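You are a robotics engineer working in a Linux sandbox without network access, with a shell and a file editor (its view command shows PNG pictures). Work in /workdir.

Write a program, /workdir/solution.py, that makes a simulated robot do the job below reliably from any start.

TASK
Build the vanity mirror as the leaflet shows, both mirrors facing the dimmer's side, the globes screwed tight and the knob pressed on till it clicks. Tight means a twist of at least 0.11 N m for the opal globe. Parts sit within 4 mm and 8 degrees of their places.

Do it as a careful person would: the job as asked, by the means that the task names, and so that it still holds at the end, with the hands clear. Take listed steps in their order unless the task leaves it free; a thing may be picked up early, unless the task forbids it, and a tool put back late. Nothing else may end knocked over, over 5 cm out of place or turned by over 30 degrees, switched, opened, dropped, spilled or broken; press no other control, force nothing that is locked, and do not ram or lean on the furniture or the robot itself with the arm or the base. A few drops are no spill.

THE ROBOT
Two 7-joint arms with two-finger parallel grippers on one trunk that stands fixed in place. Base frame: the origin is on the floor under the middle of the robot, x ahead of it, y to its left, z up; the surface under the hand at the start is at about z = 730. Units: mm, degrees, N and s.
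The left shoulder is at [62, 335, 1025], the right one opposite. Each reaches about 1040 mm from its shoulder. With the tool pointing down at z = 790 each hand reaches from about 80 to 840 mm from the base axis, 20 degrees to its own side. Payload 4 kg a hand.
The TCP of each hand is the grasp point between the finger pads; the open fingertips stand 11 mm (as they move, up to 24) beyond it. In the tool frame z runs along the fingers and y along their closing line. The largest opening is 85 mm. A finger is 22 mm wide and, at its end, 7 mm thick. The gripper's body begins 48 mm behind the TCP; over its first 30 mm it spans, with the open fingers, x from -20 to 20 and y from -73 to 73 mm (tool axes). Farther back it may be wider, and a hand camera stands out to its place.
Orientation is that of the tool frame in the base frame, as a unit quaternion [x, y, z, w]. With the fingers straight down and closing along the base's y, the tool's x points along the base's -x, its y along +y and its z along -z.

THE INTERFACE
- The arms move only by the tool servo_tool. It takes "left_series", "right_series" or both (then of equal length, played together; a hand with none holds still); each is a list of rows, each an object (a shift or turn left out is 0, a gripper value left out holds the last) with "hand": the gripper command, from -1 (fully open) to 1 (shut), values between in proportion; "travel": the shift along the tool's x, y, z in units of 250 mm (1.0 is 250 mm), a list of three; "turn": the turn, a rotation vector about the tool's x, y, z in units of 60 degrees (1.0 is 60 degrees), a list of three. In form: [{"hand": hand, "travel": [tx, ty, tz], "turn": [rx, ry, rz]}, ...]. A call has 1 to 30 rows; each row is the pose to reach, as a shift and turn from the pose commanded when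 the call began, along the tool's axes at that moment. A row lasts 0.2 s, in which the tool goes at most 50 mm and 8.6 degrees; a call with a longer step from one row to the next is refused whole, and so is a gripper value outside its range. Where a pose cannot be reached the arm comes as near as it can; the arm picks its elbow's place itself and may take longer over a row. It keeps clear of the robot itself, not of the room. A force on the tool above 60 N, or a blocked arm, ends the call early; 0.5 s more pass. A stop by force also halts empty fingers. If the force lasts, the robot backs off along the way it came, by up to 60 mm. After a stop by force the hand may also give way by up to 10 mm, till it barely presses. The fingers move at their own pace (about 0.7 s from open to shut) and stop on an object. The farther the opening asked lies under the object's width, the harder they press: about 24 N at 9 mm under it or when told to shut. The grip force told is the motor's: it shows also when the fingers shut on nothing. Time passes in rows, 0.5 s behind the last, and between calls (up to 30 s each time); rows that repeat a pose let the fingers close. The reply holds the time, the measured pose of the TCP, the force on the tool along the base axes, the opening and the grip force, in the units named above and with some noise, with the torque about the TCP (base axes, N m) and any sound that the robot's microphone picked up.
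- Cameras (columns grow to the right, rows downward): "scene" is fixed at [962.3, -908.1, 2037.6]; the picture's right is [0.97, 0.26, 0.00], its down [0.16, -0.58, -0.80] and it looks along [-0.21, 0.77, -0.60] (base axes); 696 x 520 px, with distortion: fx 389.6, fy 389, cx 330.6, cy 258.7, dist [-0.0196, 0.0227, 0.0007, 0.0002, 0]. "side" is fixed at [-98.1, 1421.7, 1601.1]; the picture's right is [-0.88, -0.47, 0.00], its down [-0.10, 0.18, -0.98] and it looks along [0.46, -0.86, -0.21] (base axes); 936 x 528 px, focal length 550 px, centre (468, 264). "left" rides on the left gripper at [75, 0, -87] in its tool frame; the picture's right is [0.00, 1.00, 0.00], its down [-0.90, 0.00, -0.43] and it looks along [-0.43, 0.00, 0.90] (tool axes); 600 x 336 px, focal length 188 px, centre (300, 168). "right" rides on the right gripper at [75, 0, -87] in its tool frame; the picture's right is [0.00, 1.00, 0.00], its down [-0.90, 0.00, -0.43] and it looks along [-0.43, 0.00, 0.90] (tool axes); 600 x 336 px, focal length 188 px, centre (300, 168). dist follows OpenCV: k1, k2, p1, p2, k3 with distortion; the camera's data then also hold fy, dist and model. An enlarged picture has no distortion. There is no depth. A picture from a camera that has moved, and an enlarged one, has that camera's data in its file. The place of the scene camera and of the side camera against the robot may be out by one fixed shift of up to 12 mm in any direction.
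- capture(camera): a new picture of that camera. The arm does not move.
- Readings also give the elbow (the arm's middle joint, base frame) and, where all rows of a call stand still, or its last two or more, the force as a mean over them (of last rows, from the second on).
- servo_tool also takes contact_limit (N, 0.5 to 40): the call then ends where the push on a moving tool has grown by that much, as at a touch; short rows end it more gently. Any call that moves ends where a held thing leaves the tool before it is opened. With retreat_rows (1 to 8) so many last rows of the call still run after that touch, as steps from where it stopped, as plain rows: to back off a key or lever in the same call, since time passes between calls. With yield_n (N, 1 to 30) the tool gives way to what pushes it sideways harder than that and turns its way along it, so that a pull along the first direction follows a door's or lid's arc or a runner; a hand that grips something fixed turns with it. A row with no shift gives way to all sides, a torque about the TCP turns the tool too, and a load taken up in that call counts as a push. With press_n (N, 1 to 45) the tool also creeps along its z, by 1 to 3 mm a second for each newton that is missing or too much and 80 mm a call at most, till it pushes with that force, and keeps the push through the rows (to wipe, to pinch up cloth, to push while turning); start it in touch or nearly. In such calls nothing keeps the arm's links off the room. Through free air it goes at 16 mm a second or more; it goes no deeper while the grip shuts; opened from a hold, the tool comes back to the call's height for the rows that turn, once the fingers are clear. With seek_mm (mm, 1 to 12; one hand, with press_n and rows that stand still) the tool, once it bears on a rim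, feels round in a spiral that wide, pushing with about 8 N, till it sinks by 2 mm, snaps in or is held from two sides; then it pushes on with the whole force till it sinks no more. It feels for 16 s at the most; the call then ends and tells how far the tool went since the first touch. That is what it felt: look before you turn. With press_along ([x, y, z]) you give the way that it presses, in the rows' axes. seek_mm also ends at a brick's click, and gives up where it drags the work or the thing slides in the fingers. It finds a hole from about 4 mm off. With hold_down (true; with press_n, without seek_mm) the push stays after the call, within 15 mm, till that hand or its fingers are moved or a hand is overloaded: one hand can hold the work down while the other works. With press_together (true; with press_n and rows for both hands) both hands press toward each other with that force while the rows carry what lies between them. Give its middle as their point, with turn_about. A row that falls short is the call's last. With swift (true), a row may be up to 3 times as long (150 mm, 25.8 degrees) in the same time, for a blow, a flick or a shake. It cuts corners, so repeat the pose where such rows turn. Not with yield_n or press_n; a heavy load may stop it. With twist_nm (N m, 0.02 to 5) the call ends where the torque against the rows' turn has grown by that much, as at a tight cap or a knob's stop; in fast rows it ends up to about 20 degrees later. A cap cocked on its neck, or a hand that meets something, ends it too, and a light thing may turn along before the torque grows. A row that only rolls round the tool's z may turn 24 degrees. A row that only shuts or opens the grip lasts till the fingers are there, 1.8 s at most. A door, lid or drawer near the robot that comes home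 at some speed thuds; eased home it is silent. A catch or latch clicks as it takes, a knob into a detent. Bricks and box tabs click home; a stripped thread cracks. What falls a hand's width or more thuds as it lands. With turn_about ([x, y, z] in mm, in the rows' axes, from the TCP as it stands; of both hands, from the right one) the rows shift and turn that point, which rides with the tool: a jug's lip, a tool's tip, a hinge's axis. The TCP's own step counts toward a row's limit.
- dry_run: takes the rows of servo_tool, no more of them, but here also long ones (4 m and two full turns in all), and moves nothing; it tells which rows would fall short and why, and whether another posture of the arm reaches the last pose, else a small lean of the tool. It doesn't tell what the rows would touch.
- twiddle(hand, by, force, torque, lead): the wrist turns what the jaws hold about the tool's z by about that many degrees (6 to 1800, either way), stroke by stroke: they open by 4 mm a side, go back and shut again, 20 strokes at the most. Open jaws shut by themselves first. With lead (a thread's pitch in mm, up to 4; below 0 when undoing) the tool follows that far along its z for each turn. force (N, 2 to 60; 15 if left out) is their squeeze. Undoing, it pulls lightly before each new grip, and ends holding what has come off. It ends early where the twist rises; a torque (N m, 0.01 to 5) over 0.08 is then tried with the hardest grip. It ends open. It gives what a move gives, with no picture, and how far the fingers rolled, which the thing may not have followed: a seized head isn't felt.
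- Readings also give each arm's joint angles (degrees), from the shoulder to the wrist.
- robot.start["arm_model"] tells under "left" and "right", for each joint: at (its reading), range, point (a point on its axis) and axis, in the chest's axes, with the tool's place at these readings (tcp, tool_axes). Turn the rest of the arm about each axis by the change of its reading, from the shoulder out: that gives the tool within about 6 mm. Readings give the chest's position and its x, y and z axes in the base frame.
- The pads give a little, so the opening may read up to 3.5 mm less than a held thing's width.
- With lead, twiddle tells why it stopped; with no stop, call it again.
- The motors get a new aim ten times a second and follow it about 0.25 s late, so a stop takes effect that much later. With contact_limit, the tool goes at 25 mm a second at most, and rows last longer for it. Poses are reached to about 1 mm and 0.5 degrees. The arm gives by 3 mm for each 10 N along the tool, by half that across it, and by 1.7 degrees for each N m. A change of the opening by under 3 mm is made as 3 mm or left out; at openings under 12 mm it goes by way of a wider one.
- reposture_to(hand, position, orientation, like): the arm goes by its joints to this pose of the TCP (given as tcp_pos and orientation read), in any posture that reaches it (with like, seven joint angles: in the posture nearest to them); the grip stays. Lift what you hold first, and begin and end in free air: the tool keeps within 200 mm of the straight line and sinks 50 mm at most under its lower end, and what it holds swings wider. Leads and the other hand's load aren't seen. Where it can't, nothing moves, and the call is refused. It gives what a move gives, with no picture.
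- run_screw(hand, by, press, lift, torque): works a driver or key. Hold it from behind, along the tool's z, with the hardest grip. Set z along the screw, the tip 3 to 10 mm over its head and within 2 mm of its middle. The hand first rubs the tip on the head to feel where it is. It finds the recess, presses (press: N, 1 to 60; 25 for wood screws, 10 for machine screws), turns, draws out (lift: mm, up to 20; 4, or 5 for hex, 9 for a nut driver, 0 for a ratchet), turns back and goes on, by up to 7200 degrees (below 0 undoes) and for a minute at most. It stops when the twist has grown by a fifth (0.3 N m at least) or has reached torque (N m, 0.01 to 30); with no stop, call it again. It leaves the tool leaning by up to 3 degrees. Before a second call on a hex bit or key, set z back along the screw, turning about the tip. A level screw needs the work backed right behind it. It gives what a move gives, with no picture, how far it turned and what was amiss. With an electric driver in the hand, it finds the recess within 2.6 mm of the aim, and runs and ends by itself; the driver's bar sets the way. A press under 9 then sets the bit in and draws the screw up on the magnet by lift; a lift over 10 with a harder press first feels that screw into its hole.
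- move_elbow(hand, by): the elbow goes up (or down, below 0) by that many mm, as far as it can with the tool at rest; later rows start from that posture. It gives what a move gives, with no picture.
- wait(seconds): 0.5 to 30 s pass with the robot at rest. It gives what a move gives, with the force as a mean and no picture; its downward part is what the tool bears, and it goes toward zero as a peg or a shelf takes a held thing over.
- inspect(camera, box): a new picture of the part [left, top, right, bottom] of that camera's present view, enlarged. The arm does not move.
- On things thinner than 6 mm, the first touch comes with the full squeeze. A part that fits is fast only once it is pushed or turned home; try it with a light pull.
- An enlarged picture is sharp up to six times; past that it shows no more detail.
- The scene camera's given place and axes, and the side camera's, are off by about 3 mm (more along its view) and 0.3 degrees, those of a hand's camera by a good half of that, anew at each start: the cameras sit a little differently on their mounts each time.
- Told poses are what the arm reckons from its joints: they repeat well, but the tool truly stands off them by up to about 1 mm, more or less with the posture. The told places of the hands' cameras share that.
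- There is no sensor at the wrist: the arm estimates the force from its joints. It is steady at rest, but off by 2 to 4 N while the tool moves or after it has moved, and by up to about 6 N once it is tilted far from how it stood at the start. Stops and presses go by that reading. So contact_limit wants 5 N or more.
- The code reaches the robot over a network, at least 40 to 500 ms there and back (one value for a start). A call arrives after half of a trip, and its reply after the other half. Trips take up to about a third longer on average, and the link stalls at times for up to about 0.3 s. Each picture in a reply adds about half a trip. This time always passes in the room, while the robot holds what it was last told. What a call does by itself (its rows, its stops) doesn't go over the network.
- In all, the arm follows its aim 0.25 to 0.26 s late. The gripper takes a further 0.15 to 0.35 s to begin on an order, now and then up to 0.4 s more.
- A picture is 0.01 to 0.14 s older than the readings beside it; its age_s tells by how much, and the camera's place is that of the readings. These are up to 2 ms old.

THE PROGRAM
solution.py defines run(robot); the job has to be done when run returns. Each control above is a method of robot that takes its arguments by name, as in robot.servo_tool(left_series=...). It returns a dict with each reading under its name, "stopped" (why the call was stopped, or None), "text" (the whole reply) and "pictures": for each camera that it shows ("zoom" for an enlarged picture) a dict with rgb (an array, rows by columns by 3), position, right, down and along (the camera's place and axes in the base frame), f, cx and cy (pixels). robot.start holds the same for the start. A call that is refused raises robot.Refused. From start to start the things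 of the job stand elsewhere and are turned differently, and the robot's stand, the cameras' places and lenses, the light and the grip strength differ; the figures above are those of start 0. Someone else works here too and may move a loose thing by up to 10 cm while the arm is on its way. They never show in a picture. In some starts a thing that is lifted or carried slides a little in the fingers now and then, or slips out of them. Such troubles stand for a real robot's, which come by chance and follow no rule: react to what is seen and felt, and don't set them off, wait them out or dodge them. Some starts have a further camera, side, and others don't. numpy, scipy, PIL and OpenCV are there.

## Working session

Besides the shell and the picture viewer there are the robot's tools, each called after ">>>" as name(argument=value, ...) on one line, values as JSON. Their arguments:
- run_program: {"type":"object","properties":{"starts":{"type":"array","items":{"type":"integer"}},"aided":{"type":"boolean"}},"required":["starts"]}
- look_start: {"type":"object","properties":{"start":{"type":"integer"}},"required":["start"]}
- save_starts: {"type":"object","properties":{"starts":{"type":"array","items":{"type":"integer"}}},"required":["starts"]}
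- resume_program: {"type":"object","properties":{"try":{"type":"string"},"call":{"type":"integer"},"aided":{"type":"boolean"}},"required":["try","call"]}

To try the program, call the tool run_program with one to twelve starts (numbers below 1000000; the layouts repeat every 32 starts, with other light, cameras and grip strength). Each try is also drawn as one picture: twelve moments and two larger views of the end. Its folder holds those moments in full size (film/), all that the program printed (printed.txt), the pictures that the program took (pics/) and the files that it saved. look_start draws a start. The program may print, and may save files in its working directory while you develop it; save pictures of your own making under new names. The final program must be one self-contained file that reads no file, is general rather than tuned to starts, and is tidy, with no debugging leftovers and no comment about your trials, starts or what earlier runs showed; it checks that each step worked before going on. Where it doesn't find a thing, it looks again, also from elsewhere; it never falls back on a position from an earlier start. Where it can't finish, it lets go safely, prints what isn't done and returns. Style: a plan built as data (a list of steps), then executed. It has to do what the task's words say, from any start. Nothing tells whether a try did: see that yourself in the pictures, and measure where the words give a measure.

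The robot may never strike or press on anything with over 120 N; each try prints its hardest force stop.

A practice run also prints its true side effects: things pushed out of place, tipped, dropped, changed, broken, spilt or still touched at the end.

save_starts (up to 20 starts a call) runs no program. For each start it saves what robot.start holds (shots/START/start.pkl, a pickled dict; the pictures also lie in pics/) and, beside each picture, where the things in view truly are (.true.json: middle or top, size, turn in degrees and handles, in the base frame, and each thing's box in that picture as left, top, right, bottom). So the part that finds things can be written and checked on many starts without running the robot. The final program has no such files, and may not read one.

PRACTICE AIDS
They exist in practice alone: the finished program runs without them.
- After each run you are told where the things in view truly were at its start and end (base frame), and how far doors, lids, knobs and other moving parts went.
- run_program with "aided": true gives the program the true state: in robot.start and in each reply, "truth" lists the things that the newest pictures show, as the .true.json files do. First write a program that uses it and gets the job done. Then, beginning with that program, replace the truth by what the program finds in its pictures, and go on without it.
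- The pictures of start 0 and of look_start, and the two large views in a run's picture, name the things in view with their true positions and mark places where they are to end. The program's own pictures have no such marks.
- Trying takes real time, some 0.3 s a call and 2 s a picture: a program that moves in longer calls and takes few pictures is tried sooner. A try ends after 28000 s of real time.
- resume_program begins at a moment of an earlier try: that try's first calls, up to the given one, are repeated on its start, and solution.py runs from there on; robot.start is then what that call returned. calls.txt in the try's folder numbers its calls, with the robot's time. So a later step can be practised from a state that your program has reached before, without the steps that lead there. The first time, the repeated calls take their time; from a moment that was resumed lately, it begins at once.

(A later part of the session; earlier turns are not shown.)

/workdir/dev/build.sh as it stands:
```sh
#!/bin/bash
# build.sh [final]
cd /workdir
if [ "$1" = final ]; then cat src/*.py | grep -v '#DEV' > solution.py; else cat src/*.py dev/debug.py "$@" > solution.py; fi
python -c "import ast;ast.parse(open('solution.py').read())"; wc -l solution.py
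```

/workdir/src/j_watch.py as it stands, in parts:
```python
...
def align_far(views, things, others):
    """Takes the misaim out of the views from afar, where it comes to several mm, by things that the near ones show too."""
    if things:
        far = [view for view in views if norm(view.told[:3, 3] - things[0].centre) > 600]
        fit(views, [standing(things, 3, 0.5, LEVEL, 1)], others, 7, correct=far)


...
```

```bash
cd /workdir && sed -i 's/others, 7, correct=far/others, 6, correct=far/' src/j_watch.py && cat src/k_job.py && cat dev/chk.sh
```

```text
# ---------------------------------------------------------------- the work

THREAD_PITCH, THREAD_TURN, TIGHTENING_NM = 2.0, 1080.0, 0.18
TWISTING = Handling(GLOBE, 36.0, [0 * Z], (Y,), (0,), ((0, 14, 0),), ALL_ROUND, stand_off=45, least_spare=15)
STROKE = -np.linspace(0, 60, 16)
STROKING = Handling(GLOBE, 36.0, [-3 * Z], (Y,), (15, 22, 30), ((0, 13, 0),), ALL_ROUND, sweep=STROKE[3::3],
                    stand_off=45, least_spare=15)
PRESSING = Handling(KNOB, 0.0, [18 * Z], (Y,), (6, 10, 17, 25, 35, 45, 55), ((10, 0, 0), (-10, 0, 0)), ALL_ROUND,
                    stand_off=25, least_spare=15)
NUDGES = [0 * X] * 2 + [bearing(turn) for turn in (90, 270, 0, 180)] + [1.9 * bearing(turn) for turn in range(30, 390, 60)]


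class Job(Watch):
    """Takes parts to their places; whereabouts are the poses where the part in hand would be if it had slipped."""

    whereabouts = ()

    def hosts(self, place):
        return self.world.assembly() if place.host is self.world.base else [place.host] if place.host else []

    def confirm(self, arm, part):
        """Measures the part that the hand is about to take; returns the small motion that this shows."""
        before = part.pose
        result = fit([self.picture(arm, outline(part))], [standing([part], 1.5, 0.2, 0.1, 2)], self.world.things, 3)[0]
        if result.quality < FAIR_FIT or offset_from(part, before) > 6:
            part.pose = before
            raise Trouble(f"the {part.shape.name} is no longer where it was")
        return part.pose @ inv(before)

    def pick_up(self, part, transfer):
        arm, handling = transfer.arm, HANDLING[part.shape]
        arm.fingers(handling.opening_in(Room(self.world, [part]), transfer.tool))
        self.go(arm, backed(transfer.tool, handling.stand_off))
        tool = self.confirm(arm, part) @ transfer.tool
        arm.move(backed(tool, handling.stand_off - 10))
        if arm.feel(tool, 8, 5) and apart(arm.pose, tool)[0] > 2:
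            raise Trouble(f"the hand met something on its way to the {part.shape.name}")
        self.confirm(arm, part)
        arm.fingers(max(handling.width - 12, 0))
        if abs(arm.opening - handling.width + 1) > 3.5:
            raise Trouble(f"the fingers did not close on the {part.shape.name}")
        arm.load, part.seat, self.whereabouts = part, None, [part.pose]
        arm.in_hand = arm.as_gripped = inv(transfer.grasp)
        arm.move(shifted(arm.aim, Z * 32), 6)
        if self.world.base.is_under(part.centre) and not self.sees_base(self.both_pictures(outline(self.world.base))):
            arm.feel(shifted(arm.aim, -Z * 32))
            self.let_go(arm)
            raise Trouble(f"the base came up with the {part.shape.name}")

    def sight(self, arm, place):
        """Measures the part in the fingers and what it goes into, in the same pictures."""
        world, part, hosts = self.world, arm.load, self.hosts(place)
        if not arm.holds():
            raise Trouble(f"the {part.shape.name} has slipped from the fingers")
        part.pose = arm.pose @ arm.in_hand
        views = self.both_pictures(np.vstack([outline(part), carried(place.pose, part.shape.corners)]))
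        views += [self.picture(arm, outline(*hosts))] if hosts else []
        world.set_base(world.base.pose)
        align_far(views, hosts, world.things)
        if any(result.quality < FAIR_FIT for result in measure_held(views, arm, world, hosts)[1:]):
            raise Trouble(f"the {hosts[0].shape.name} is no longer where it was")

    def as_held(self, arm, place):
        """The cost of putting the held part at the place, and the place as the part will be turned in it."""
        access = Access(Room(self.world, [arm.load]), arm, HANDLING[arm.load.shape], place, inv(arm.in_hand)[None], 0.0)
        cost, tool = access.best(0)
        return cost, None if tool is None else Place(place.host, place.offset @ inv(place.pose) @ tool @ arm.in_hand, place.depth)

    def lower(self, arm, place, nudge):
        """Lowers the held part just into its place and then all the way; tells whether it got there."""
        part = arm.load
        feet = np.array([-X, X]) * max(part.shape.box[1, 0] - 30, 0)
        arm.move(shifted(place.pose @ inv(arm.in_hand), nudge + Z * (place.depth + 4)), 4)
        for height in [place.depth - 4] * (place.depth > 14) + [-1 if place.depth else -3]:
            touched = arm.feel(shifted(arm.aim, Z * (place.pose[2, 3] + height - (arm.aim @ arm.in_hand)[2, 3])))
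            if touched and height > 0:
                return False
            self.sight(arm, place)
            off = carried(part.pose, feet) - carried(shifted(place.pose, Z * max(height, 0)), feet)
            allowed = max(3, 0.05 * place.depth) if place.depth else 7
            if np.abs(off[:, 2]).max() > allowed or norm(off, axis=1).max() > 8:
                return False
            if place.depth and angle(part.pose[:3, 2], place.pose[:3, 2]) > 9:
                return False
        return True

    def raise_to(self, arm, place, height):
        arm.move(shifted(arm.aim, Z * max(place.pose[2, 3] + height - (arm.aim @ arm.in_hand)[2, 3], 0)), 6)

    def let_go(self, arm):
        part = arm.load
        part.pose = arm.pose @ arm.in_hand
        arm.load = None
        arm.fingers(HANDLING[part.shape].opening_in(Room(self.world, [part]), arm.aim))
        arm.move(backed(arm.aim, HANDLING[part.shape].stand_off), 10)

    def put_down(self, arm, place):
        """Carries the held part to a place and sets it in; where it meets a rim it is lifted and aimed anew."""
        name, place = arm.load.shape.name, self.as_held(arm, place)[1]
        if place is None:
            raise Trouble(f"the {name} cannot be put there as it sits in the fingers")
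        self.go(arm, shifted(place.pose @ inv(arm.in_hand), Z * (place.depth + 35)))
        self.sight(arm, place)
        height, self.whereabouts = place.depth + 35, [place.pose]
        for nudge in NUDGES:
            if self.as_held(arm, place)[1] is None:
                raise Trouble(f"the {name} has slid too far in the fingers")
            arm.follow(arm.line(shifted(place.pose @ inv(arm.in_hand), Z * height), 8))
            height = place.depth + 8
            arm.move(shifted(place.pose @ inv(arm.in_hand), Z * height), 8)
            self.sight(arm, place)
            if self.lower(arm, place, place.pose[:3, :3] @ nudge * HANDLING[arm.load.shape].slack):
                return self.let_go(arm)
            self.raise_to(arm, place, height + 4)
            self.sight(arm, place)
        raise Trouble(f"the {name} did not go in")

    def set_aside(self, arm):
        """Puts the held part down in its rest or on a free spot of the mat; failing that, just as it hangs."""
        planner, hanging = Planner(self.world, [arm], arm.load), frame(axes=HAND_DOWN) @ arm.in_hand
        lowest = min(carried(hanging, arm.load.shape.skin)[:, 2].min(), -fingertip(arm.opening) - 3)
        lie = Lie(rotation_vector(hanging[:3, :3]), hanging[2, 3] - lowest, 360)
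        stops = planner.stops + [(100.0, place) for place in planner.free_places(lie, 20)]
        if self.troubles > 2 and arm.load.shape is not PANEL:
            stops = [(penalty, stop) for penalty, stop in stops if stop.host is None]
        stops = [(penalty + self.as_held(arm, stop)[0], stop) for penalty, stop in stops]
        if not stops:
            raise Trouble(f"there is no place to put the {arm.load.shape.name} down")
        self.put_down(arm, min(stops, key=lambda entry: entry[0])[1])

    def sits_at(self, part, seat, views):
        """Measures a part against the base; tells whether it is at the seat, the right way round."""
        world = self.world
        world.set_base(world.base.pose)
        part.pose = world.base.pose @ seat

        def resting():
            return Freedom([part], (2, 2, 2, 1, 1, 0.3), np.eye(3), part.pose[:3, 3])

        poses = lookalikes(part.shape, part.pose) if part.seat is None else [part.pose]
        best_fit(views, part, poses, resting, world.things, 4, 0.15)
        others = standing([thing for thing in world.assembly() if thing is not part], 1, 0.5, 0.1, 0.5)
        quality = fit(views, [resting(), others], world.things, 3)[0].quality
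        distance, turn = apart(part.pose, world.base.pose @ seat)
        return quality > FAIR_FIT and distance < 3.5 and turn < 7

    def check_seat(self, part, seat):
        """Takes a part as built in if it is seen at its seat, at once or from closer by."""
        world = self.world
        seat = min(seat @ HANDLING[part.shape].symmetries, key=lambda pose: apart(world.base.pose @ pose, part.pose)[1])
        views = self.both_pictures(outline(part, *world.all(BAR) * (part.shape is GLOBE) or [world.base]))
        world.set_base(world.base.pose)
        align_far(views, world.assembly(), world.things)
        views += [self.front_view(part)] if part.shape in (PANEL, MAGNIFIER) else []
        if not self.sits_at(part, seat, views):
            part.pose = world.base.pose @ seat
            if not self.sits_at(part, seat, views + self.close_views(part)):
                raise Trouble(f"the {part.shape.name} is not seen at its place")
        part.seat = seat

    def seated(self, seat):
        """The part that is built in at or just over a seat, if any."""
        return next((thing for thing in self.world.assembly()[1:] if apart(thing.seat, seat)[0] < 8), None)

    def make_room(self, part, place):
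        """Takes a loose neighbour away from a part that no hand gets at; first one that alone is in the way."""
        world = self.world
        near = [thing for thing in world.things if thing.shape in HANDLING and thing.seat is None
                and thing is not part and norm(thing.centre - part.centre) < 90 + thing.shape.radius]

        def cost_without(*others):
            return Planner(world.without(*others), self.arms, part).plan(place).cost

        if cost_without(*near) == np.inf:
            near = []
        for other in sorted(near, key=lambda other: (cost_without(other), norm(other.centre - part.centre))):
            self.locate(other)
            transfer = Planner(world, self.arms, other, self.troubles).away_from(part.centre)
            if transfer.arm:
                self.pick_up(other, transfer)
                return self.put_down(transfer.arm, transfer.place)
        raise Trouble(f"no grasp takes the {part.shape.name} to its place")

    def build_in(self, shape, seat, depth):
        """Takes a loose part of the shape to its seat on the base."""
        world = self.world
        if self.seated(seat):
            return
        place = Place(world.base, seat, depth)
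        self.locate_base()
        loose = [thing for thing in world.all(shape) if thing.seat is None]
        if not loose:
            loose = [Thing(shape, level(*world.mat.centre[:2], 0))]
            world.things += loose
            self.search(loose[0])
        part = min(loose, key=lambda thing: norm(thing.pose[:3, 3] - place.pose[:3, 3]))
        if len(loose) > 1 and norm(part.pose[:3, 3] - place.pose[:3, 3]) > 30:
            part = min(loose, key=lambda thing: Planner(world, self.arms, thing, self.troubles).plan(place).cost)
        for _ in range(6):
            self.locate(part)
            if norm(part.centre - carried(place.pose, shape.centre)) < 3.5:
                with suppress(Trouble):
                    return self.check_seat(part, seat)
            transfer = Planner(world, self.arms, part, self.troubles).plan(place)
            if transfer.arm is None:
                self.make_room(part, place)
                continue
            self.pick_up(part, transfer)
            self.put_down(transfer.arm, transfer.place)
            if transfer.place is place:
                return self.check_seat(part, seat)
        raise Trouble(f"the {shape.name} got no nearer to its place")

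    def reach_for(self, part, *handlings):
        """Brings a hand to stand off from a built-in part, by the first handling that gets at it.

        Returns the arm, the tool's pose at the part and that handling.
        """
        place, room = Place(None, part.pose), Room(self.world, [part])
        for handling in handlings:
            choices = [(access.best(index)[0] + penalty, arm, access.best(index)[1]) for arm in self.arms
                       for access in [Access(room, arm, handling, place, handling.grasps)]
                       for index, penalty in enumerate(handling.penalties)]
            _, arm, tool = min(choices, key=lambda choice: choice[0])
            if tool is not None:
                break
        else:
            raise Trouble(f"no hand gets at the {part.shape.name}")
        grasp = inv(part.pose) @ tool
        arm.fingers(handling.opening)
        self.go(arm, backed(tool, handling.stand_off))
        if not self.sees_base(self.both_pictures(outline(*self.world.assembly()))):
            self.locate_base()
            raise Trouble("the base was not where it had been")
        return arm, part.pose @ grasp, handling

    @staticmethod
    def twist_upright(arm):
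        """Screws a globe in by rolling the wrist; tells whether the torque was reached."""
        for _ in range(4):
            reply = arm.twiddle(720, lead=THREAD_PITCH, torque=TIGHTENING_NM, force=15)
            if "torque asked for" in str(reply["stopped"]) + reply["text"]:
                return True
        return False

    @staticmethod
    def twist_leaning(arm, globe, tool):
        """Screws a far globe in by swinging a leaning hand round it; tells whether it got tight.

        The whole arm's torque reading is coarse, so the globe has to stop several strokes in a row right at their
        start, or to hold against the slipping fingers long after the thread's end.
        """
        stroke = [globe.pose @ level(0, 0, 0, yaw) @ inv(globe.pose) @ tool for yaw in STROKE]
        stalls, swung = 0, 0.0
        for _ in range(45):
            arm.fingers(STROKING.width - 12)
            arm.send(stroke[1:], twist_nm=0.3)
            arm.fingers(STROKING.opening - 4)
            reached = np.argmin([apart(pose, arm.pose)[1] for pose in stroke])
            arm.follow(stroke[reached::-1] + stroke[:1])
            stalls, swung = stalls + 1 if reached < 3 else 0, swung - STROKE[reached]
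            if stalls >= (3 if swung > 0.9 * THREAD_TURN else 6) or swung > 1.6 * THREAD_TURN:
                return True
        return False

    def screw_tight(self, seat):
        globe = self.seated(seat)
        arm, tool, handling = self.reach_for(globe, TWISTING, STROKING)
        arm.move(backed(tool, 35), 12)
        if arm.feel(tool, 8, 5) and apart(arm.pose, tool)[0] > 2:
            raise Trouble("the hand met something on its way to the globe")
        tight = self.twist_upright(arm) if handling is TWISTING else self.twist_leaning(arm, globe, tool)
        arm.fingers(handling.opening + 6)
        arm.move(backed(arm.aim, handling.stand_off), 10)
        self.check_seat(globe, seat)
        if not tight:
            raise Trouble("the globe did not get tight")

    def press_home(self, seat):
        knob = self.seated(seat)
        arm, tool, _ = self.reach_for(knob, PRESSING)
        arm.fingers(0.0)
        heard = len(self.link.sounds)
        arm.move(shifted(tool, Z * 12), 10)
        arm.feel(shifted(tool, -Z * 4))
        arm.press_down(25)
        arm.move(backed(arm.aim, 25), 10)
        arm.move(backed(tool, PRESSING.stand_off), 10)
        knob.clicked |= any("snap" in sound or "click" in sound for sound in self.link.sounds[heard:])
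        if not knob.clicked:
            raise Trouble("the knob did not click")
        self.check_seat(knob, seat)

    def look_over(self):
        """Checks the finished work from the dimmer's side."""
        world = self.world
        front = heading(world.base.pose[:3, 1])
        views = [self.look(outline(*world.assembly()), 360, (45, 55, 65), front + side * np.array([20, 40, 60, 80]), world.base)
                 for side in (1, -1)]
        if not self.sees_base(views):
            raise Trouble("the base is no longer where it was")
        for part in world.assembly()[1:]:
            if not self.sits_at(part, part.seat, views):
                self.check_seat(part, part.seat)

    def clear_hands(self):
        for arm in self.arms:
            self.park(arm)

    def recover(self):
        """Leaves both hands empty and clear of the work."""
        for arm in sorted(self.arms, key=lambda arm: arm.load is not None):
            arm.forget_aim()
            if arm.load is None:
                self.back_off(arm)
            elif arm.holds():
                with suppress(Trouble):
                    arm.rise(arm.aim[2, 3] + np.clip(1000 - arm.aim[2, 3], 40, 160))
                self.locate_base()
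                self.set_aside(arm)
            else:
                part, arm.load = arm.load, None
                self.back_off(arm)
                part.pose, *elsewhere = self.whereabouts
                self.locate(part, *elsewhere)

    def give_up(self):
        """Puts down what is held, if need be right where it is, and takes the hands away."""
        with suppress(Trouble, Fatal):
            self.recover()
        for arm in self.arms:
            with suppress(Trouble):
                if arm.load:
                    arm.feel(shifted(arm.aim, Z * (TABLE_Z - arm.aim[2, 3])), 6, 5)
                    self.let_go(arm)
                self.park(arm)

    def back_off(self, arm):
        if Room(self.world).round_hand(arm.pose, arm.opening) < 15:
            arm.fingers(min(arm.opening + 15, Arm.FULL_OPENING) if arm.reading("grasp_force") > 3 else arm.asked)
            arm.feel(backed(arm.aim, 55), 12, 5)


# ---------------------------------------------------------------- the plan

@dataclass
class Step:
    title: str
    action: object
    arguments: tuple = ()


def make_plan():
    """The leaflet's steps; seats are poses in the base's frame, each with the depth that the part goes in."""
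    knob = level(55, -30, 0)
    plan = [Step("find the parts", Job.take_stock),
            Step("measure the base", Job.calibrate),
            Step("stand the first post in the base", Job.build_in, (POST, level(-100, 22, -22, 0), 22)),
            Step("stand the second post in the base", Job.build_in, (POST, level(100, 22, -22, 180), 22)),
            Step("slide the mirror panel between the posts", Job.build_in, (PANEL, level(0, 22, 0), 128)),
            Step("lay the light bar on the posts", Job.build_in, (BAR, level(0, 22, 128), 12))]
    for number, x in enumerate(LAMP_PLACES, 1):
        plan += [Step(f"set globe {number} in its socket", Job.build_in, (GLOBE, level(x, 22, 189), 6)),
                 Step(f"screw globe {number} tight", Job.screw_tight, (level(x, 22, 183),))]
    return plan + [Step("stand the magnifier in the base", Job.build_in, (MAGNIFIER, level(-55, -30, 40), 16)),
                   Step("set the knob on its shaft", Job.build_in, (KNOB, shifted(knob, 2 * Z), 9)),
                   Step("press the knob on till it clicks", Job.press_home, (knob,)),
                   Step("look the work over", Job.look_over),
                   Step("take the hands away", Job.clear_hands)]


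def perform(job, step, tries=8):
    """Carries a step out, clearing up and beginning it anew after each trouble."""
    for job.troubles in range(tries):
        try:
            if job.troubles:
                job.recover()
            return step.action(job, *step.arguments)
        except Trouble as trouble:
            print(f"{step.title}: {trouble}")
    raise Fatal(f"could not {step.title}")


def run(robot):
    job, pending = Job(robot), make_plan()
    try:
        while pending:
            perform(job, pending[0])
            pending.pop(0)
    except Fatal as reason:
        job.give_up()
        print(f"Stopped: {reason}. Not done: " + "; ".join(step.title for step in pending))
    else:
        print("The vanity mirror is built.")
#!/bin/bash
# chk.sh RUN : per-start summary from the debug logs
cd /workdir; for d in runs/$1_*; do echo "$(basename $d) torque $(grep -c 'twiddle.*torque asked' $d/debug.txt) strokes $(grep -c 'twist_nm' $d/debug.txt) snap $(grep -c -i 'heard: .*\(snap\|click\)' $d/debug.txt) lower $(grep -c ' lower (call' $d/debug.txt) search $(grep -c ' search (call' $d/debug.txt) SHORT $(grep -c SHORT $d/debug.txt) FLIP $(grep -c FLIP $d/debug.txt) leaf $(grep 'fit#.*leaflet' $d/debug.txt | tail -1 | grep -o ' q[0-9.]*') sounds $(grep -o 'heard: [a-z ,]*pos' $d/debug.txt | sed 's/heard: //; s/ pos//' | tr '\n' ';')"; done
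```

```bash
cd /workdir && sed -n '/^def fit(/,/^def best_fit/p' src/d_fitting.py; cat dev/debug.py | head -120
```

```text
def fit(views, freedoms, others=(), reach=6.0, calibrate=False, correct=()):
    """Moves things until their edges lie on those in the views, and returns a Fit for each freedom.

    The others may hide edges. Fitted along with them are a small shift and turn of each camera place, a swell
    of the outlines by blur and, with calibrate, the errors of the cameras. The views to correct keep their new places.
    """
    groups = {thing: k for k, freedom in enumerate(freedoms) for thing in freedom.things}
    sources = list({view.source: None for view in views}) if calibrate else []
    stations = {view: next(first for first in views if apart(first.told, view.told)[0] < 1) for view in views}
    unknowns = {("pose", k): freedom.spreads for k, freedom in enumerate(freedoms)}
    unknowns.update({("error", source): Camera.PLAY for source in sources})
    unknowns.update({("drift", view): (np.hypot(0.35, 0.001 * norm(view.told[:3, 3] - freedoms[0].pivot)),) * 3 + (0.12,) * 3
                     for view in stations.values()})
    unknowns.update({("swell", view, k): (0.25,) for view in views for k in range(len(freedoms))})
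    ends = np.cumsum([len(spreads) for spreads in unknowns.values()])
    slots = {key: slice(end - len(spreads), end) for (key, spreads), end in zip(unknowns.items(), ends)}
    spreads = np.concatenate(list(unknowns.values()))
    state = np.zeros(len(spreads))
    poses, errors = {thing: thing.pose for thing in groups}, {source: source.error for source in sources}
    screens = [*groups, *(other for other in others if other not in groups)]

    def camera(view):
        return motion(state[slots["drift", stations[view]]], np.eye(3), view.camera[:3, 3]) @ view.camera

    def equations(tracing, tolerance):
        view, group = tracing.view, groups[tracing.thing]
        error, spread, way = tracing.errors(camera(view))
        error -= tracing.outline * state[slots["swell", view, group]]
        weight = tracing.strength * np.minimum(tracing.length / 12, 0.5) * np.where(tracing.outline | tracing.mark, 1, 0.3)
        weight /= spread ** 2 * (1 + (error / np.maximum(spread * 1.2, tolerance)) ** 2)
        points, axes = carried(tracing.thing.pose, tracing.points), freedoms[group].axes
        lever = np.radians(np.cross(points - freedoms[group].pivot - axes @ state[slots["pose", group]][:3], way))
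        slopes = np.zeros((len(points), len(state)))
        slopes[:, slots["pose", group]] = np.hstack([way @ axes, lever @ axes])
        lever, axes = np.radians(np.cross(points - view.camera[:3, 3], way)), view.told[:3, :3]
        slopes[:, slots["drift", stations[view]]] = -np.hstack([way, lever])
        slopes[:, slots["swell", view, group]] = tracing.outline[:, None]
        if calibrate:
            slopes[:, slots["error", view.source]] = -np.hstack([way @ axes, lever @ axes])
        return slopes.T @ (slopes * weight[:, None]), slopes.T @ (weight * error)

    for span in [reach * 0.6 ** k for k in range(8) if reach * 0.6 ** k > 1.5] + [1.5, 1.2]:
        tracings = [Tracing(view, thing, screens) for view in views for thing in groups if view.shows(thing)]
        tracings = [tracing for tracing in tracings if len(tracing.points) > 3]
        for anew in (True, False, True, False):
            normal, pull = np.diag(1 / spreads ** 2), -state / spreads ** 2
            for tracing in tracings:
                if anew:
                    tracing.match(camera(tracing.view), span)
                more = equations(tracing, span * (0.35 if anew else 0.25))
                normal, pull = normal + more[0], pull + more[1]
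            state += np.linalg.solve(normal, pull)
            for thing, k in groups.items():
                thing.pose = motion(state[slots["pose", k]], freedoms[k].axes, freedoms[k].pivot) @ poses[thing]
            for source in sources:
                source.error = motion(state[slots["error", source]], np.eye(3), np.zeros(3)) @ errors[source]
    results = [judge([(tracing, camera(tracing.view)) for tracing in tracings if tracing.thing in freedom.things])
               for freedom in freedoms]
    for view in correct:
        view.told = camera(view) @ inv(view.source.error)
    return results


def judge(tracings):
    """Rates a fit by the share of its edges that the pictures bear out.

    Short edges across a thing count for more than their length, as they alone fix it lengthwise. An edge that is
    missing where the picture is burnt out counts for little.
    """
    if not tracings:
        return Fit()
    rows = []
    for tracing, camera in tracings:
        tracing.match(camera, 1.5)
        error, spread, _ = tracing.errors(camera)
        way = np.abs(tracing.along).argmax(axis=1)
        worth = (1 - 0.75 * tracing.glare * (1 - tracing.strength)) / np.sqrt(np.bincount(way, tracing.length)[way] + 10)
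        rows.append(np.column_stack([tracing.length, worth, tracing.strength * np.exp(-0.5 * (error / (2 * spread)) ** 2),
                                     tracing.within * (1 - 0.7 * tracing.beyond), np.not_equal(tracing.tone, None),
                                     tracing.mark]))
    length, worth, support, colour, toned, mark = np.vstack(rows).T
    weight = length * worth * (1 + toned)
    return Fit(length.sum(), np.sum(support * weight) / weight.sum(),
               np.sum(colour * length * toned) / max(np.sum(length * toned), 1e-6),
               (np.sum(support * length * mark) + 2.5) / (np.sum(length * mark) + 5.0))


def best_fit(views, thing, poses, freedom, others, reach, doubt=0.0):


# ================= DEV ONLY =================
import pickle as _pk, time as _tm, traceback as _tb, os as _os
_LOG=open('debug.txt','w'); _JL=open('joints.txt','w'); _VIEWS=[]; _FITS=[]; _J=[None]; _TRUTH=[None]
def _p(*a):
    t=_J[0].link.readings.get('time_s',0) if _J[0] else 0
    print(f'{t:.0f}',*a,file=_LOG,flush=True)
def _v(v,n=1): return ','.join(f'{x:.{n}f}' for x in v)
def _ps(T): return f'{_v(T[:3,3])} y{heading(T[:3,0]):.1f} t{angle(T[:3,2],Z):.1f}'
def _fs(f): return f's{f.seen:.0f} e{f.edges:.2f} m{f.marks:.2f} q{f.quality:.2f}'
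_NAMES={'vanity mirror base':BASE,'grooved post':POST,'mirror panel':PANEL,'light bar':BAR,'round magnifier':MAGNIFIER,'opal globe':GLOBE,'dimmer knob':KNOB,
 'oak magnifier rest':MAGNIFIER_REST,'oak globe rest':GLOBE_REST,'oak post rest':POST_REST,'oak mirror rest':PANEL_REST,'vanity mirror leaflet':LEAFLET,'purple work mat':MAT}
def _terr(th):
    if not _TRUTH[0]: return ''
    c=[t for t in _TRUTH[0] if _NAMES.get(t['name']) is th.shape]
    if not c: return ''
    t=min(c,key=lambda t:norm(th.centre-t['centre']))
    return f"T {_v(th.centre-t['centre'])} y{t['yaw']:.0f} t{t['tilt']}"
_call0=Link.call
def _call(self,control,**a):
    r0=self.readings; r=_call0(self,control,**a); self.n=getattr(self,'n',0)+1
    if 'left_tcp_pos' in r and _J[0]:
        for arm in _J[0].arms:
            k=arm.side+'_joint angles'; e=arm.side+'_elbow'; m=arm.posture(arm.pose)
            if r[k]!=r0[k] and max(abs(np.array(r[k])-r0[k]))>.5: _JL.write(f"{self.n} {control} {arm.side} {r[k]} model {m[0]:.0f} {m[1]:.0f} {m[2]:.0f} eoff {norm(r[e]-m[3]):.0f} {_ps(arm.pose)}\n"); _JL.flush()
            if r[k][5]*r0[k][5]<0: _p('  FLIP',self.n,control,arm.side,r0[k],r[k])
    if r.get('truth'): _TRUTH[0]=r['truth'] if isinstance(r['truth'],list) else r['truth']['things']
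    o={k:v for k,v in a.items() if not k.endswith(('series','along'))}
    if control!='inspect' and (r.get('stopped') or r.get('heard') or control in('twiddle','reposture_to') or 'press_n' in a):
        side='left' if 'left_series' in a or a.get('hand')=='left' else 'right'
        _p(f'  call {self.n}',control,o,'stop:',str(r.get('stopped'))[:75],'heard:',r.get('heard'),'pos',r.get(side+'_tcp_pos'),'F',r.get(side+'_contact_force'),'w',r.get(side+'_gripper_width'),
           {k:v for k,v in r.items() if not k.startswith(('left','right','chest','stopped')) and k not in('text','pictures','truth','stopped','heard','time_s')})
    return r
Link.call=_call
_view0=View.__init__
def _view(self,picture,source,robot):
    _view0(self,picture,source,robot); self.k=len(_VIEWS)
    _VIEWS.append(dict(side=source.name,told=self.told,robot=robot,rgb=self.rgb,f=self.f,middle=self.middle,truth=_TRUTH[0],n=source.link.n))
View.__init__=_view
_fit0=fit; _DEPTH=[0]
def _state(things): return [(t.shape.name,t.pose.copy(),id(t)) for t in things]
def fit(views,freedoms,others=(),reach=6.0,calibrate=False,correct=()):
    before=[_state(f.things) for f in freedoms]
    r=_fit0(views,freedoms,others,reach,calibrate,correct)
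    _FITS.append(dict(views=[v.k for v in views],before=before,after=[_state(f.things) for f in freedoms],others=_state(others),reach=reach,
        free=[(f.spreads,f.axes,f.pivot) for f in freedoms],mounts={c.name:c.error for c in [a.camera for a in _J[0].arms]}))
    if not _DEPTH[0]:
        for f,x,b in zip(freedoms,r,before):
            t=f.things[0]; d=apart(b[0][1],t.pose)
            _p(f'    fit#{len(_FITS)-1} v{views[0].k if views else 0}+{len(views)}',t.shape.name,_fs(x),_ps(t.pose),f'mv {d[0]:.1f}/{d[1]:.1f}',_terr(t))
    return r
_best0=best_fit
def best_fit(views,thing,poses,freedom,others,reach,doubt=0.0):
    _DEPTH[0]+=1; p0=poses[0]
    try: r=_best0(views,thing,poses,freedom,others,reach,doubt)
    finally: _DEPTH[0]-=1
    d=apart(p0,thing.pose)
    _p(f'    best#{len(_FITS)-len(poses)}+{len(poses)} v{views[0].k if views else 0}+{len(views)}',thing.shape.name,_fs(r),_ps(thing.pose),f'mv {d[0]:.1f}/{d[1]:.1f}',_terr(thing))
    return r
_find0=Chart.find
def _find(self,world,shapes,*a,**k):
    _DEPTH[0]+=1
    try: r=_find0(self,world,shapes,*a,**k)
    finally: _DEPTH[0]-=1
    _p('    find',[s.name for s in shapes],[(t.shape.name,_ps(t.pose),round(t.rating,2),_terr(t)) for t in r]); return r
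Chart.find=_find
_plan0=Planner.plan
def _plan(self,place):
    t0=_tm.process_time(); r=_plan0(self,place)
    _p('  plan',self.part.shape.name,np.round(self.part.centre),f'cost {r.cost:.1f} cpu {_tm.process_time()-t0:.1f}',*([r.arm.side,'direct' if r.place is place else 'STOP '+_ps(r.place.pose),
       'lean',round(angle(r.tool[:3,2],-Z)),'tilt',round(angle(r.grasp[:3,2],-Z))] if r.arm else []))
    return r
Planner.plan=_plan
def _wrap(cls,name):
    f0=getattr(cls,name)
    def f(self,*a,**k):
        _J[0]=self
        _p(f'{name} (call {getattr(self.link,"n",0)})',*[x.shape.name if isinstance(x,Thing) else x.name if isinstance(x,Shape) else x.side if isinstance(x,Arm) else '' for x in a])
        try: return f0(self,*a,**k)
        except (Trouble,Fatal) as e: _p(f'!! {name}:',type(e).__name__,e); raise
    setattr(cls,name,f)
for _n in ('take_stock','calibrate','examine','search','locate_base','pick_up','sight','lower','let_go','put_down','check_seat','build_in','screw_tight','press_home','recover','set_aside','look_over','front_view','close_views'):
    if hasattr(Job,_n): _wrap(Job,_n)
_run0=run
def run(robot):
    import builtins
    t0=_tm.time(); tr=robot.start.get('truth'); _TRUTH[0]=tr if isinstance(tr,list) or tr is None else tr['things']
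    if 'left' not in robot.start.get('pictures',{}): robot.start['pictures']={k:robot.capture(camera=k)['pictures'][k] for k in('left','right')}
    try: _run0(robot)
    except Exception: _tb.print_exc(file=_LOG); print(_tb.format_exc()[-600:])
    _LOG.flush()
    for v in _VIEWS: v['rgb']=cv2.imencode('.png',v['rgb'])[1]
    _pk.dump((_VIEWS,_FITS),open('data.pkl','wb'))
    print(f'real {_tm.time()-t0:.0f} cpu {_tm.process_time():.0f} views {len(_VIEWS)} rss {__import__("resource").getrusage(0).ru_maxrss//1024}')
_send0=Arm.send
def _send(self,poses,**o):
    j0=self.reading('joint angles'); r=_send0(self,poses,**o); d=apart(poses[-1],self.pose)
    if not r['stopped'] and 'press_n' not in o and (d[0]>5 or d[1]>3):
        _p(f'  SHORT {self.side} call {self.link.n} {d[0]:.0f}/{d[1]:.0f} goal {_ps(poses[-1])} j0 {j0} j {self.reading("joint angles")} model',[np.round(x,0) for x in self.posture(poses[-1])[:4]],'elbow',self.reading('elbow'),r['text'][:300].replace('\n',' '))
    return r
Arm.send=_send
```

```bash
cd /workdir && dev/build.sh
```

```text
2235 solution.py
```

>>> run_program(starts=[300017,133,140,112,136,146], aided=true)

```text
start 300017: the program ran to its end; ended at 1456 s after 602 calls; force stops 0; side effects: none; picture: runs/051_start300017/film.png
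truly, at the start (base frame, mm): vanity mirror base middle [603.0, 8.0, 756.0], turned -90.0 degrees; grooved post middle [492.0, 272.0, 822.0], turned -90.0 degrees; grooved post middle [492.0, 202.0, 822.0], turned -180.0 degrees; mirror panel middle [647.0, 288.0, 804.0], turned -90.0 degrees; light bar middle [796.0, -271.0, 750.0], turned -13.0 degrees; round magnifier middle [480.0, -395.0, 777.0], turned 162.0 degrees; opal globe middle [429.0, -103.0, 750.0], turned 59.0 degrees; opal globe middle [455.0, -247.0, 750.0], turned -105.0 degrees; opal globe middle [683.0, -180.0, 750.0], turned 5.0 degrees; opal globe middle [668.0, -400.0, 750.0], turned -115.0 degrees; dimmer knob middle [541.0, -390.0, 745.0], turned 52.0 degrees; oak post rest middle [492.0, 237.0, 748.0], turned -90.0 degrees; oak magnifier rest middle [495.0, -313.0, 747.0], turned -90.0 degrees; oak globe rest middle [605.0, -282.0, 745.0], turned -90.0 degrees; oak mirror rest middle [647.0, 288.0, 747.0], turned -90.0 degrees; purple work mat middle [578.0, 8.0, 733.0], turned -90.0 degrees
truly, at the end (base frame, mm): vanity mirror base middle [603.0, 8.0, 756.0], turned -90.0 degrees; grooved post middle [626.0, -92.0, 825.0], turned 90.0 degrees; grooved post middle [625.0, 108.0, 825.0], turned -90.0 degrees; mirror panel middle [625.0, 8.0, 829.0], turned -90.0 degrees; light bar middle [625.0, 8.0, 910.0], turned 91.0 degrees; round magnifier middle [573.0, 62.0, 791.0], turned -89.0 degrees; opal globe middle [625.0, 43.0, 941.0], turned -129.0 degrees; opal globe middle [624.0, 113.0, 941.0], turned -171.0 degrees; opal globe middle [626.0, -97.0, 941.0], turned 83.0 degrees; opal globe middle [626.0, -27.0, 941.0], turned -66.0 degrees; dimmer knob middle [574.0, -47.0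, 775.0], turned -98.0 degrees
The vanity mirror is built.
real 1047 cpu 264 views 261 rss 435

start 133: the program ran to its end; ended at 1595 s after 651 calls; force stops 0; side effects: none; picture: runs/051_start133/film.png
truly, at the start (base frame, mm): vanity mirror base middle [621.0, 181.0, 756.0], turned -21.0 degrees; grooved post middle [510.0, 395.0, 822.0], turned -90.0 degrees; grooved post middle [510.0, 325.0, 822.0], turned 180.0 degrees; mirror panel middle [665.0, 410.0, 804.0], turned -90.0 degrees; light bar middle [757.0, -210.0, 752.0], turned -57.0 degrees; round magnifier middle [414.0, 0.0, 771.0], turned -22.0 degrees; opal globe middle [724.0, 20.0, 750.0], turned -110.0 degrees; opal globe middle [481.0, 39.0, 750.0], turned 80.0 degrees; opal globe middle [440.0, -47.0, 750.0], turned 102.0 degrees; opal globe middle [527.0, -122.0, 750.0], turned -87.0 degrees; dimmer knob middle [719.0, -47.0, 745.0], turned 36.0 degrees; oak post rest middle [510.0, 360.0, 748.0], turned -90.0 degrees; oak magnifier rest middle [510.0, -190.0, 747.0], turned -90.0 degrees; purple work mat middle [595.0, 130.0, 733.0], turned -90.0 degrees; oak globe rest middle [620.0, -160.0, 745.0], turned -90.0 degrees; oak mirror rest middle [665.0, 410.0, 747.0], turned -90.0 degrees
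truly, at the end (base frame, mm): vanity mirror base middle [621.0, 181.0, 756.0], turned -21.0 degrees; grooved post middle [722.0, 166.0, 825.0], turned 159.0 degrees; grooved post middle [535.0, 237.0, 825.0], turned -21.0 degrees; mirror panel middle [629.0, 202.0, 829.0], turned -21.0 degrees; light bar middle [628.0, 202.0, 910.0], turned -21.0 degrees; round magnifier middle [559.0, 173.0, 791.0], turned -21.0 degrees; opal globe middle [726.0, 164.0, 941.0], turned -100.0 degrees; opal globe middle [661.0, 189.0, 941.0], turned -88.0 degrees; opal globe middle [595.0, 214.0, 941.0], turned -177.0 degrees; opal globe middle [530.0, 240.0, 941.0], turned -101.0 degrees; dimmer knob middle [662.0, 134.0, 775.0], turned 30.0 degrees
The vanity mirror is built.
real 1047 cpu 240 views 236 rss 600

start 140: the program ran to its end; ended at 1527 s after 555 calls; force stops 0; side effects: none; picture: runs/051_start140/film.png
truly, at the start (base frame, mm): vanity mirror base middle [296.0, 47.0, 756.0], turned -92.0 degrees; grooved post middle [352.0, 355.0, 822.0], turned -90.0 degrees; grooved post middle [351.0, 285.0, 822.0], turned 180.0 degrees; mirror panel middle [507.0, 369.0, 804.0], turned -90.0 degrees; light bar middle [562.0, -282.0, 752.0], turned 94.0 degrees; round magnifier middle [529.0, -46.0, 777.0], turned 7.0 degrees; opal globe middle [336.0, -139.0, 750.0], turned 167.0 degrees; opal globe middle [541.0, -427.0, 744.0], turned 98.0 degrees; opal globe middle [466.0, -26.0, 750.0], turned 64.0 degrees; opal globe middle [670.0, -204.0, 744.0], turned 4.0 degrees; dimmer knob middle [303.0, -319.0, 745.0], turned -153.0 degrees; purple work mat middle [435.0, 89.0, 733.0], turned -90.0 degrees; oak magnifier rest middle [349.0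, -230.0, 747.0], turned -90.0 degrees; oak globe rest middle [459.0, -201.0, 745.0], turned -90.0 degrees; vanity mirror leaflet middle [733.0, 99.0, 863.0], turned -91.0 degrees; oak post rest middle [351.0, 320.0, 748.0], turned -90.0 degrees
truly, at the end (base frame, mm): vanity mirror base middle [296.0, 47.0, 756.0], turned -92.0 degrees; grooved post middle [315.0, -53.0, 825.0], turned 88.0 degrees; grooved post middle [321.0, 147.0, 825.0], turned -92.0 degrees; mirror panel middle [318.0, 47.0, 829.0], turned -92.0 degrees; light bar middle [318.0, 47.0, 910.0], turned -92.0 degrees; round magnifier middle [267.0, 103.0, 791.0], turned -92.0 degrees; opal globe middle [315.0, -58.0, 941.0], turned 46.0 degrees; opal globe middle [320.0, 152.0, 941.0], turned -37.0 degrees; opal globe middle [317.0, 12.0, 941.0], turned 67.0 degrees; opal globe middle [319.0, 82.0, 941.0], turned 82.0 degrees; dimmer knob middle [264.0, -7.0, 775.0], turned 44.0 degrees
The vanity mirror is built.
real 975 cpu 229 views 232 rss 435

start 112: the program ran to its end; ended at 1591 s after 556 calls; force stops 0; side effects: none; picture: runs/051_start112/film.png
truly, at the start (base frame, mm): vanity mirror base middle [549.0, 232.0, 756.0], turned -165.0 degrees; grooved post middle [452.0, 444.0, 822.0], turned -89.0 degrees; grooved post middle [453.0, 374.0, 822.0], turned -179.0 degrees; mirror panel middle [606.0, 463.0, 804.0], turned -89.0 degrees; light bar middle [721.0, -207.0, 752.0], turned -45.0 degrees; round magnifier middle [365.0, -11.0, 771.0], turned 112.0 degrees; opal globe middle [672.0, 81.0, 750.0], turned 147.0 degrees; opal globe middle [412.0, 87.0, 750.0], turned 147.0 degrees; opal globe middle [402.0, -100.0, 750.0], turned -54.0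 degrees; opal globe middle [641.0, -22.0, 750.0], turned -109.0 degrees; dimmer knob middle [523.0, -279.0, 742.0], turned 59.0 degrees; oak magnifier rest middle [466.0, -141.0, 747.0], turned -89.0 degrees; oak globe rest middle [575.0, -108.0, 745.0], turned -89.0 degrees; purple work mat middle [543.0, 181.0, 733.0], turned -89.0 degrees; oak post rest middle [453.0, 409.0, 748.0], turned -89.0 degrees; oak mirror rest middle [606.0, 463.0, 747.0], turned -89.0 degrees
truly, at the end (base frame, mm): vanity mirror base middle [549.0, 232.0, 756.0], turned -166.0 degrees; grooved post middle [651.0, 236.0, 825.0], turned -166.0 degrees; grooved post middle [457.0, 186.0, 825.0], turned 15.0 degrees; mirror panel middle [554.0, 211.0, 829.0], turned -165.0 degrees; light bar middle [554.0, 211.0, 910.0], turned 15.0 degrees; round magnifier middle [595.0, 275.0, 791.0], turned -166.0 degrees; opal globe middle [452.0, 184.0, 941.0], turned 98.0 degrees; opal globe middle [655.0, 238.0, 941.0], turned -170.0 degrees; opal globe middle [520.0, 202.0, 941.0], turned -71.0 degrees; opal globe middle [588.0, 220.0, 941.0], turned 100.0 degrees; dimmer knob middle [488.0, 248.0, 775.0], turned 16.0 degrees; oak post rest middle [452.0, 409.0, 748.0], turned -89.0 degrees
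set the knob on its shaft: the left hand did not get through: stopped in row 6 (left hand): the held thing left the tool; the commanded pose is now the measured one
The vanity mirror is built.
real 1052 cpu 267 views 238 rss 435

start 136: the program ran to its end; ended at 1304 s after 582 calls; force stops 0; side effects: none; picture: runs/051_start136/film.png
truly, at the start (base frame, mm): vanity mirror base middle [428.0, 103.0, 756.0], turned -174.0 degrees; grooved post middle [358.0, 355.0, 822.0], turned -89.0 degrees; grooved post middle [359.0, 285.0, 822.0], turned -179.0 degrees; mirror panel middle [513.0, 372.0, 804.0], turned -89.0 degrees; light bar middle [571.0, -197.0, 752.0], turned -89.0 degrees; round magnifier middle [676.0, -220.0, 737.0], turned -72.0 degrees; opal globe middle [360.0, -87.0, 750.0], turned -152.0 degrees; opal globe middle [354.0, -18.0, 750.0], turned 54.0 degrees; opal globe middle [587.0, -27.0, 750.0], turned 4.0 degrees; opal globe middle [432.0, -325.0, 750.0], turned 95.0 degrees; dimmer knob middle [424.0, -135.0, 745.0], turned -69.0 degrees; oak globe rest middle [476.0, -198.0, 745.0], turned -89.0 degrees; oak magnifier rest middle [367.0, -230.0, 747.0], turned -89.0 degrees; purple work mat middle [447.0, 91.0, 733.0], turned -89.0 degrees; oak post rest middle [358.0, 320.0, 748.0], turned -89.0 degrees; oak mirror rest middle [513.0, 372.0, 747.0], turned -89.0 degrees
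truly, at the end (base frame, mm): vanity mirror base middle [428.0, 103.0, 756.0], turned -174.0 degrees; grooved post middle [331.0, 71.0, 825.0], turned 6.0 degrees; grooved post middle [530.0, 93.0, 825.0], turned -174.0 degrees; mirror panel middle [431.0, 82.0, 829.0], turned -174.0 degrees; light bar middle [431.0, 82.0, 910.0], turned 6.0 degrees; round magnifier middle [479.0, 139.0, 791.0], turned -173.0 degrees; opal globe middle [535.0, 93.0, 941.0], turned -107.0 degrees; opal globe middle [466.0, 86.0, 941.0], turned 120.0 degrees; opal globe middle [396.0, 78.0, 941.0], turned -56.0 degrees; opal globe middle [327.0, 70.0, 941.0], turned -97.0 degrees; dimmer knob middle [370.0, 127.0, 775.0], turned 169.0 degrees
The vanity mirror is built.
real 931 cpu 252 views 242 rss 435

start 146: the program ran to its end; ended at 1505 s after 637 calls; force stops 0; side effects: none; picture: runs/051_start146/film.png
truly, at the start (base frame, mm): vanity mirror base middle [456.0, 45.0, 756.0], turned -99.0 degrees; grooved post middle [368.0, 290.0, 822.0], turned -90.0 degrees; grooved post middle [368.0, 220.0, 822.0], turned 180.0 degrees; mirror panel middle [523.0, 305.0, 804.0], turned -90.0 degrees; light bar middle [572.0, -265.0, 752.0], turned -90.0 degrees; round magnifier middle [318.0, -249.0, 777.0], turned -91.0 degrees; opal globe middle [363.0, -398.0, 750.0], turned -59.0 degrees; opal globe middle [582.0, -85.0, 750.0], turned 94.0 degrees; opal globe middle [388.0, -161.0, 750.0], turned -18.0 degrees; opal globe middle [541.0, -386.0, 750.0], turned -13.0 degrees; dimmer knob middle [271.0, -144.0, 742.0], turned 93.0 degrees; oak globe rest middle [477.0, -265.0, 745.0], turned -90.0 degrees; vanity mirror leaflet middle [742.0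, 41.0, 863.0], turned -92.0 degrees; purple work mat middle [453.0, 25.0, 733.0], turned -90.0 degrees; oak magnifier rest middle [367.0, -295.0, 747.0], turned -90.0 degrees; oak mirror rest middle [523.0, 305.0, 747.0], turned -90.0 degrees
truly, at the end (base frame, mm): vanity mirror base middle [456.0, 45.0, 756.0], turned -99.0 degrees; grooved post middle [494.0, 141.0, 825.0], turned -99.0 degrees; grooved post middle [462.0, -57.0, 825.0], turned 81.0 degrees; mirror panel middle [478.0, 42.0, 829.0], turned -99.0 degrees; light bar middle [478.0, 43.0, 910.0], turned 81.0 degrees; round magnifier middle [436.0, 105.0, 791.0], turned -99.0 degrees; opal globe middle [472.0, 8.0, 941.0], turned -147.0 degrees; opal globe middle [483.0, 77.0, 941.0], turned -79.0 degrees; opal globe middle [494.0, 146.0, 941.0], turned 39.0 degrees; opal globe middle [462.0, -61.0, 941.0], turned -147.0 degrees; dimmer knob middle [418.0, -4.0, 775.0], turned -172.0 degrees
The vanity mirror is built.
real 1070 cpu 276 views 266 rss 435
```

```bash
cd /workdir && dev/chk.sh 051; grep -h '!!' runs/051_*/debug.txt | head; dev/build.sh final; cp solution.py dev/final_v4.py; grep -n -i 'DEV\|debug\|start[0-9]\|trial\|pickle\|open(' solution.py | head; python -m pyflakes solution.py 2>/dev/null | head
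```

```text
051_start112 torque 4 strokes 0 snap 1 lower 10 search 0 SHORT 1 FLIP 0 leaf  q0.93 sounds snap;
051_start133 torque 3 strokes 7 snap 1 lower 10 search 1 SHORT 1 FLIP 0 leaf  q0.90 sounds snap;
051_start136 torque 4 strokes 0 snap 1 lower 11 search 0 SHORT 1 FLIP 0 leaf  q0.94 sounds snap;
051_start140 torque 4 strokes 0 snap 1 lower 10 search 0 SHORT 1 FLIP 0 leaf  q0.91 sounds snap;
051_start146 torque 4 strokes 0 snap 1 lower 13 search 0 SHORT 1 FLIP 0 leaf  q0.94 sounds snap;
051_start300017 torque 4 strokes 0 snap 1 lower 13 search 0 SHORT 1 FLIP 0 leaf  q0.87 sounds snap;
1413 !! pick_up: Trouble the left hand did not get through: stopped in row 6 (left hand): the held thing left the tool; the commanded pose is now the measured one
1413 !! build_in: Trouble the left hand did not get through: stopped in row 6 (left hand): the held thing left the tool; the commanded pose is now the measured one
2132 solution.py
```

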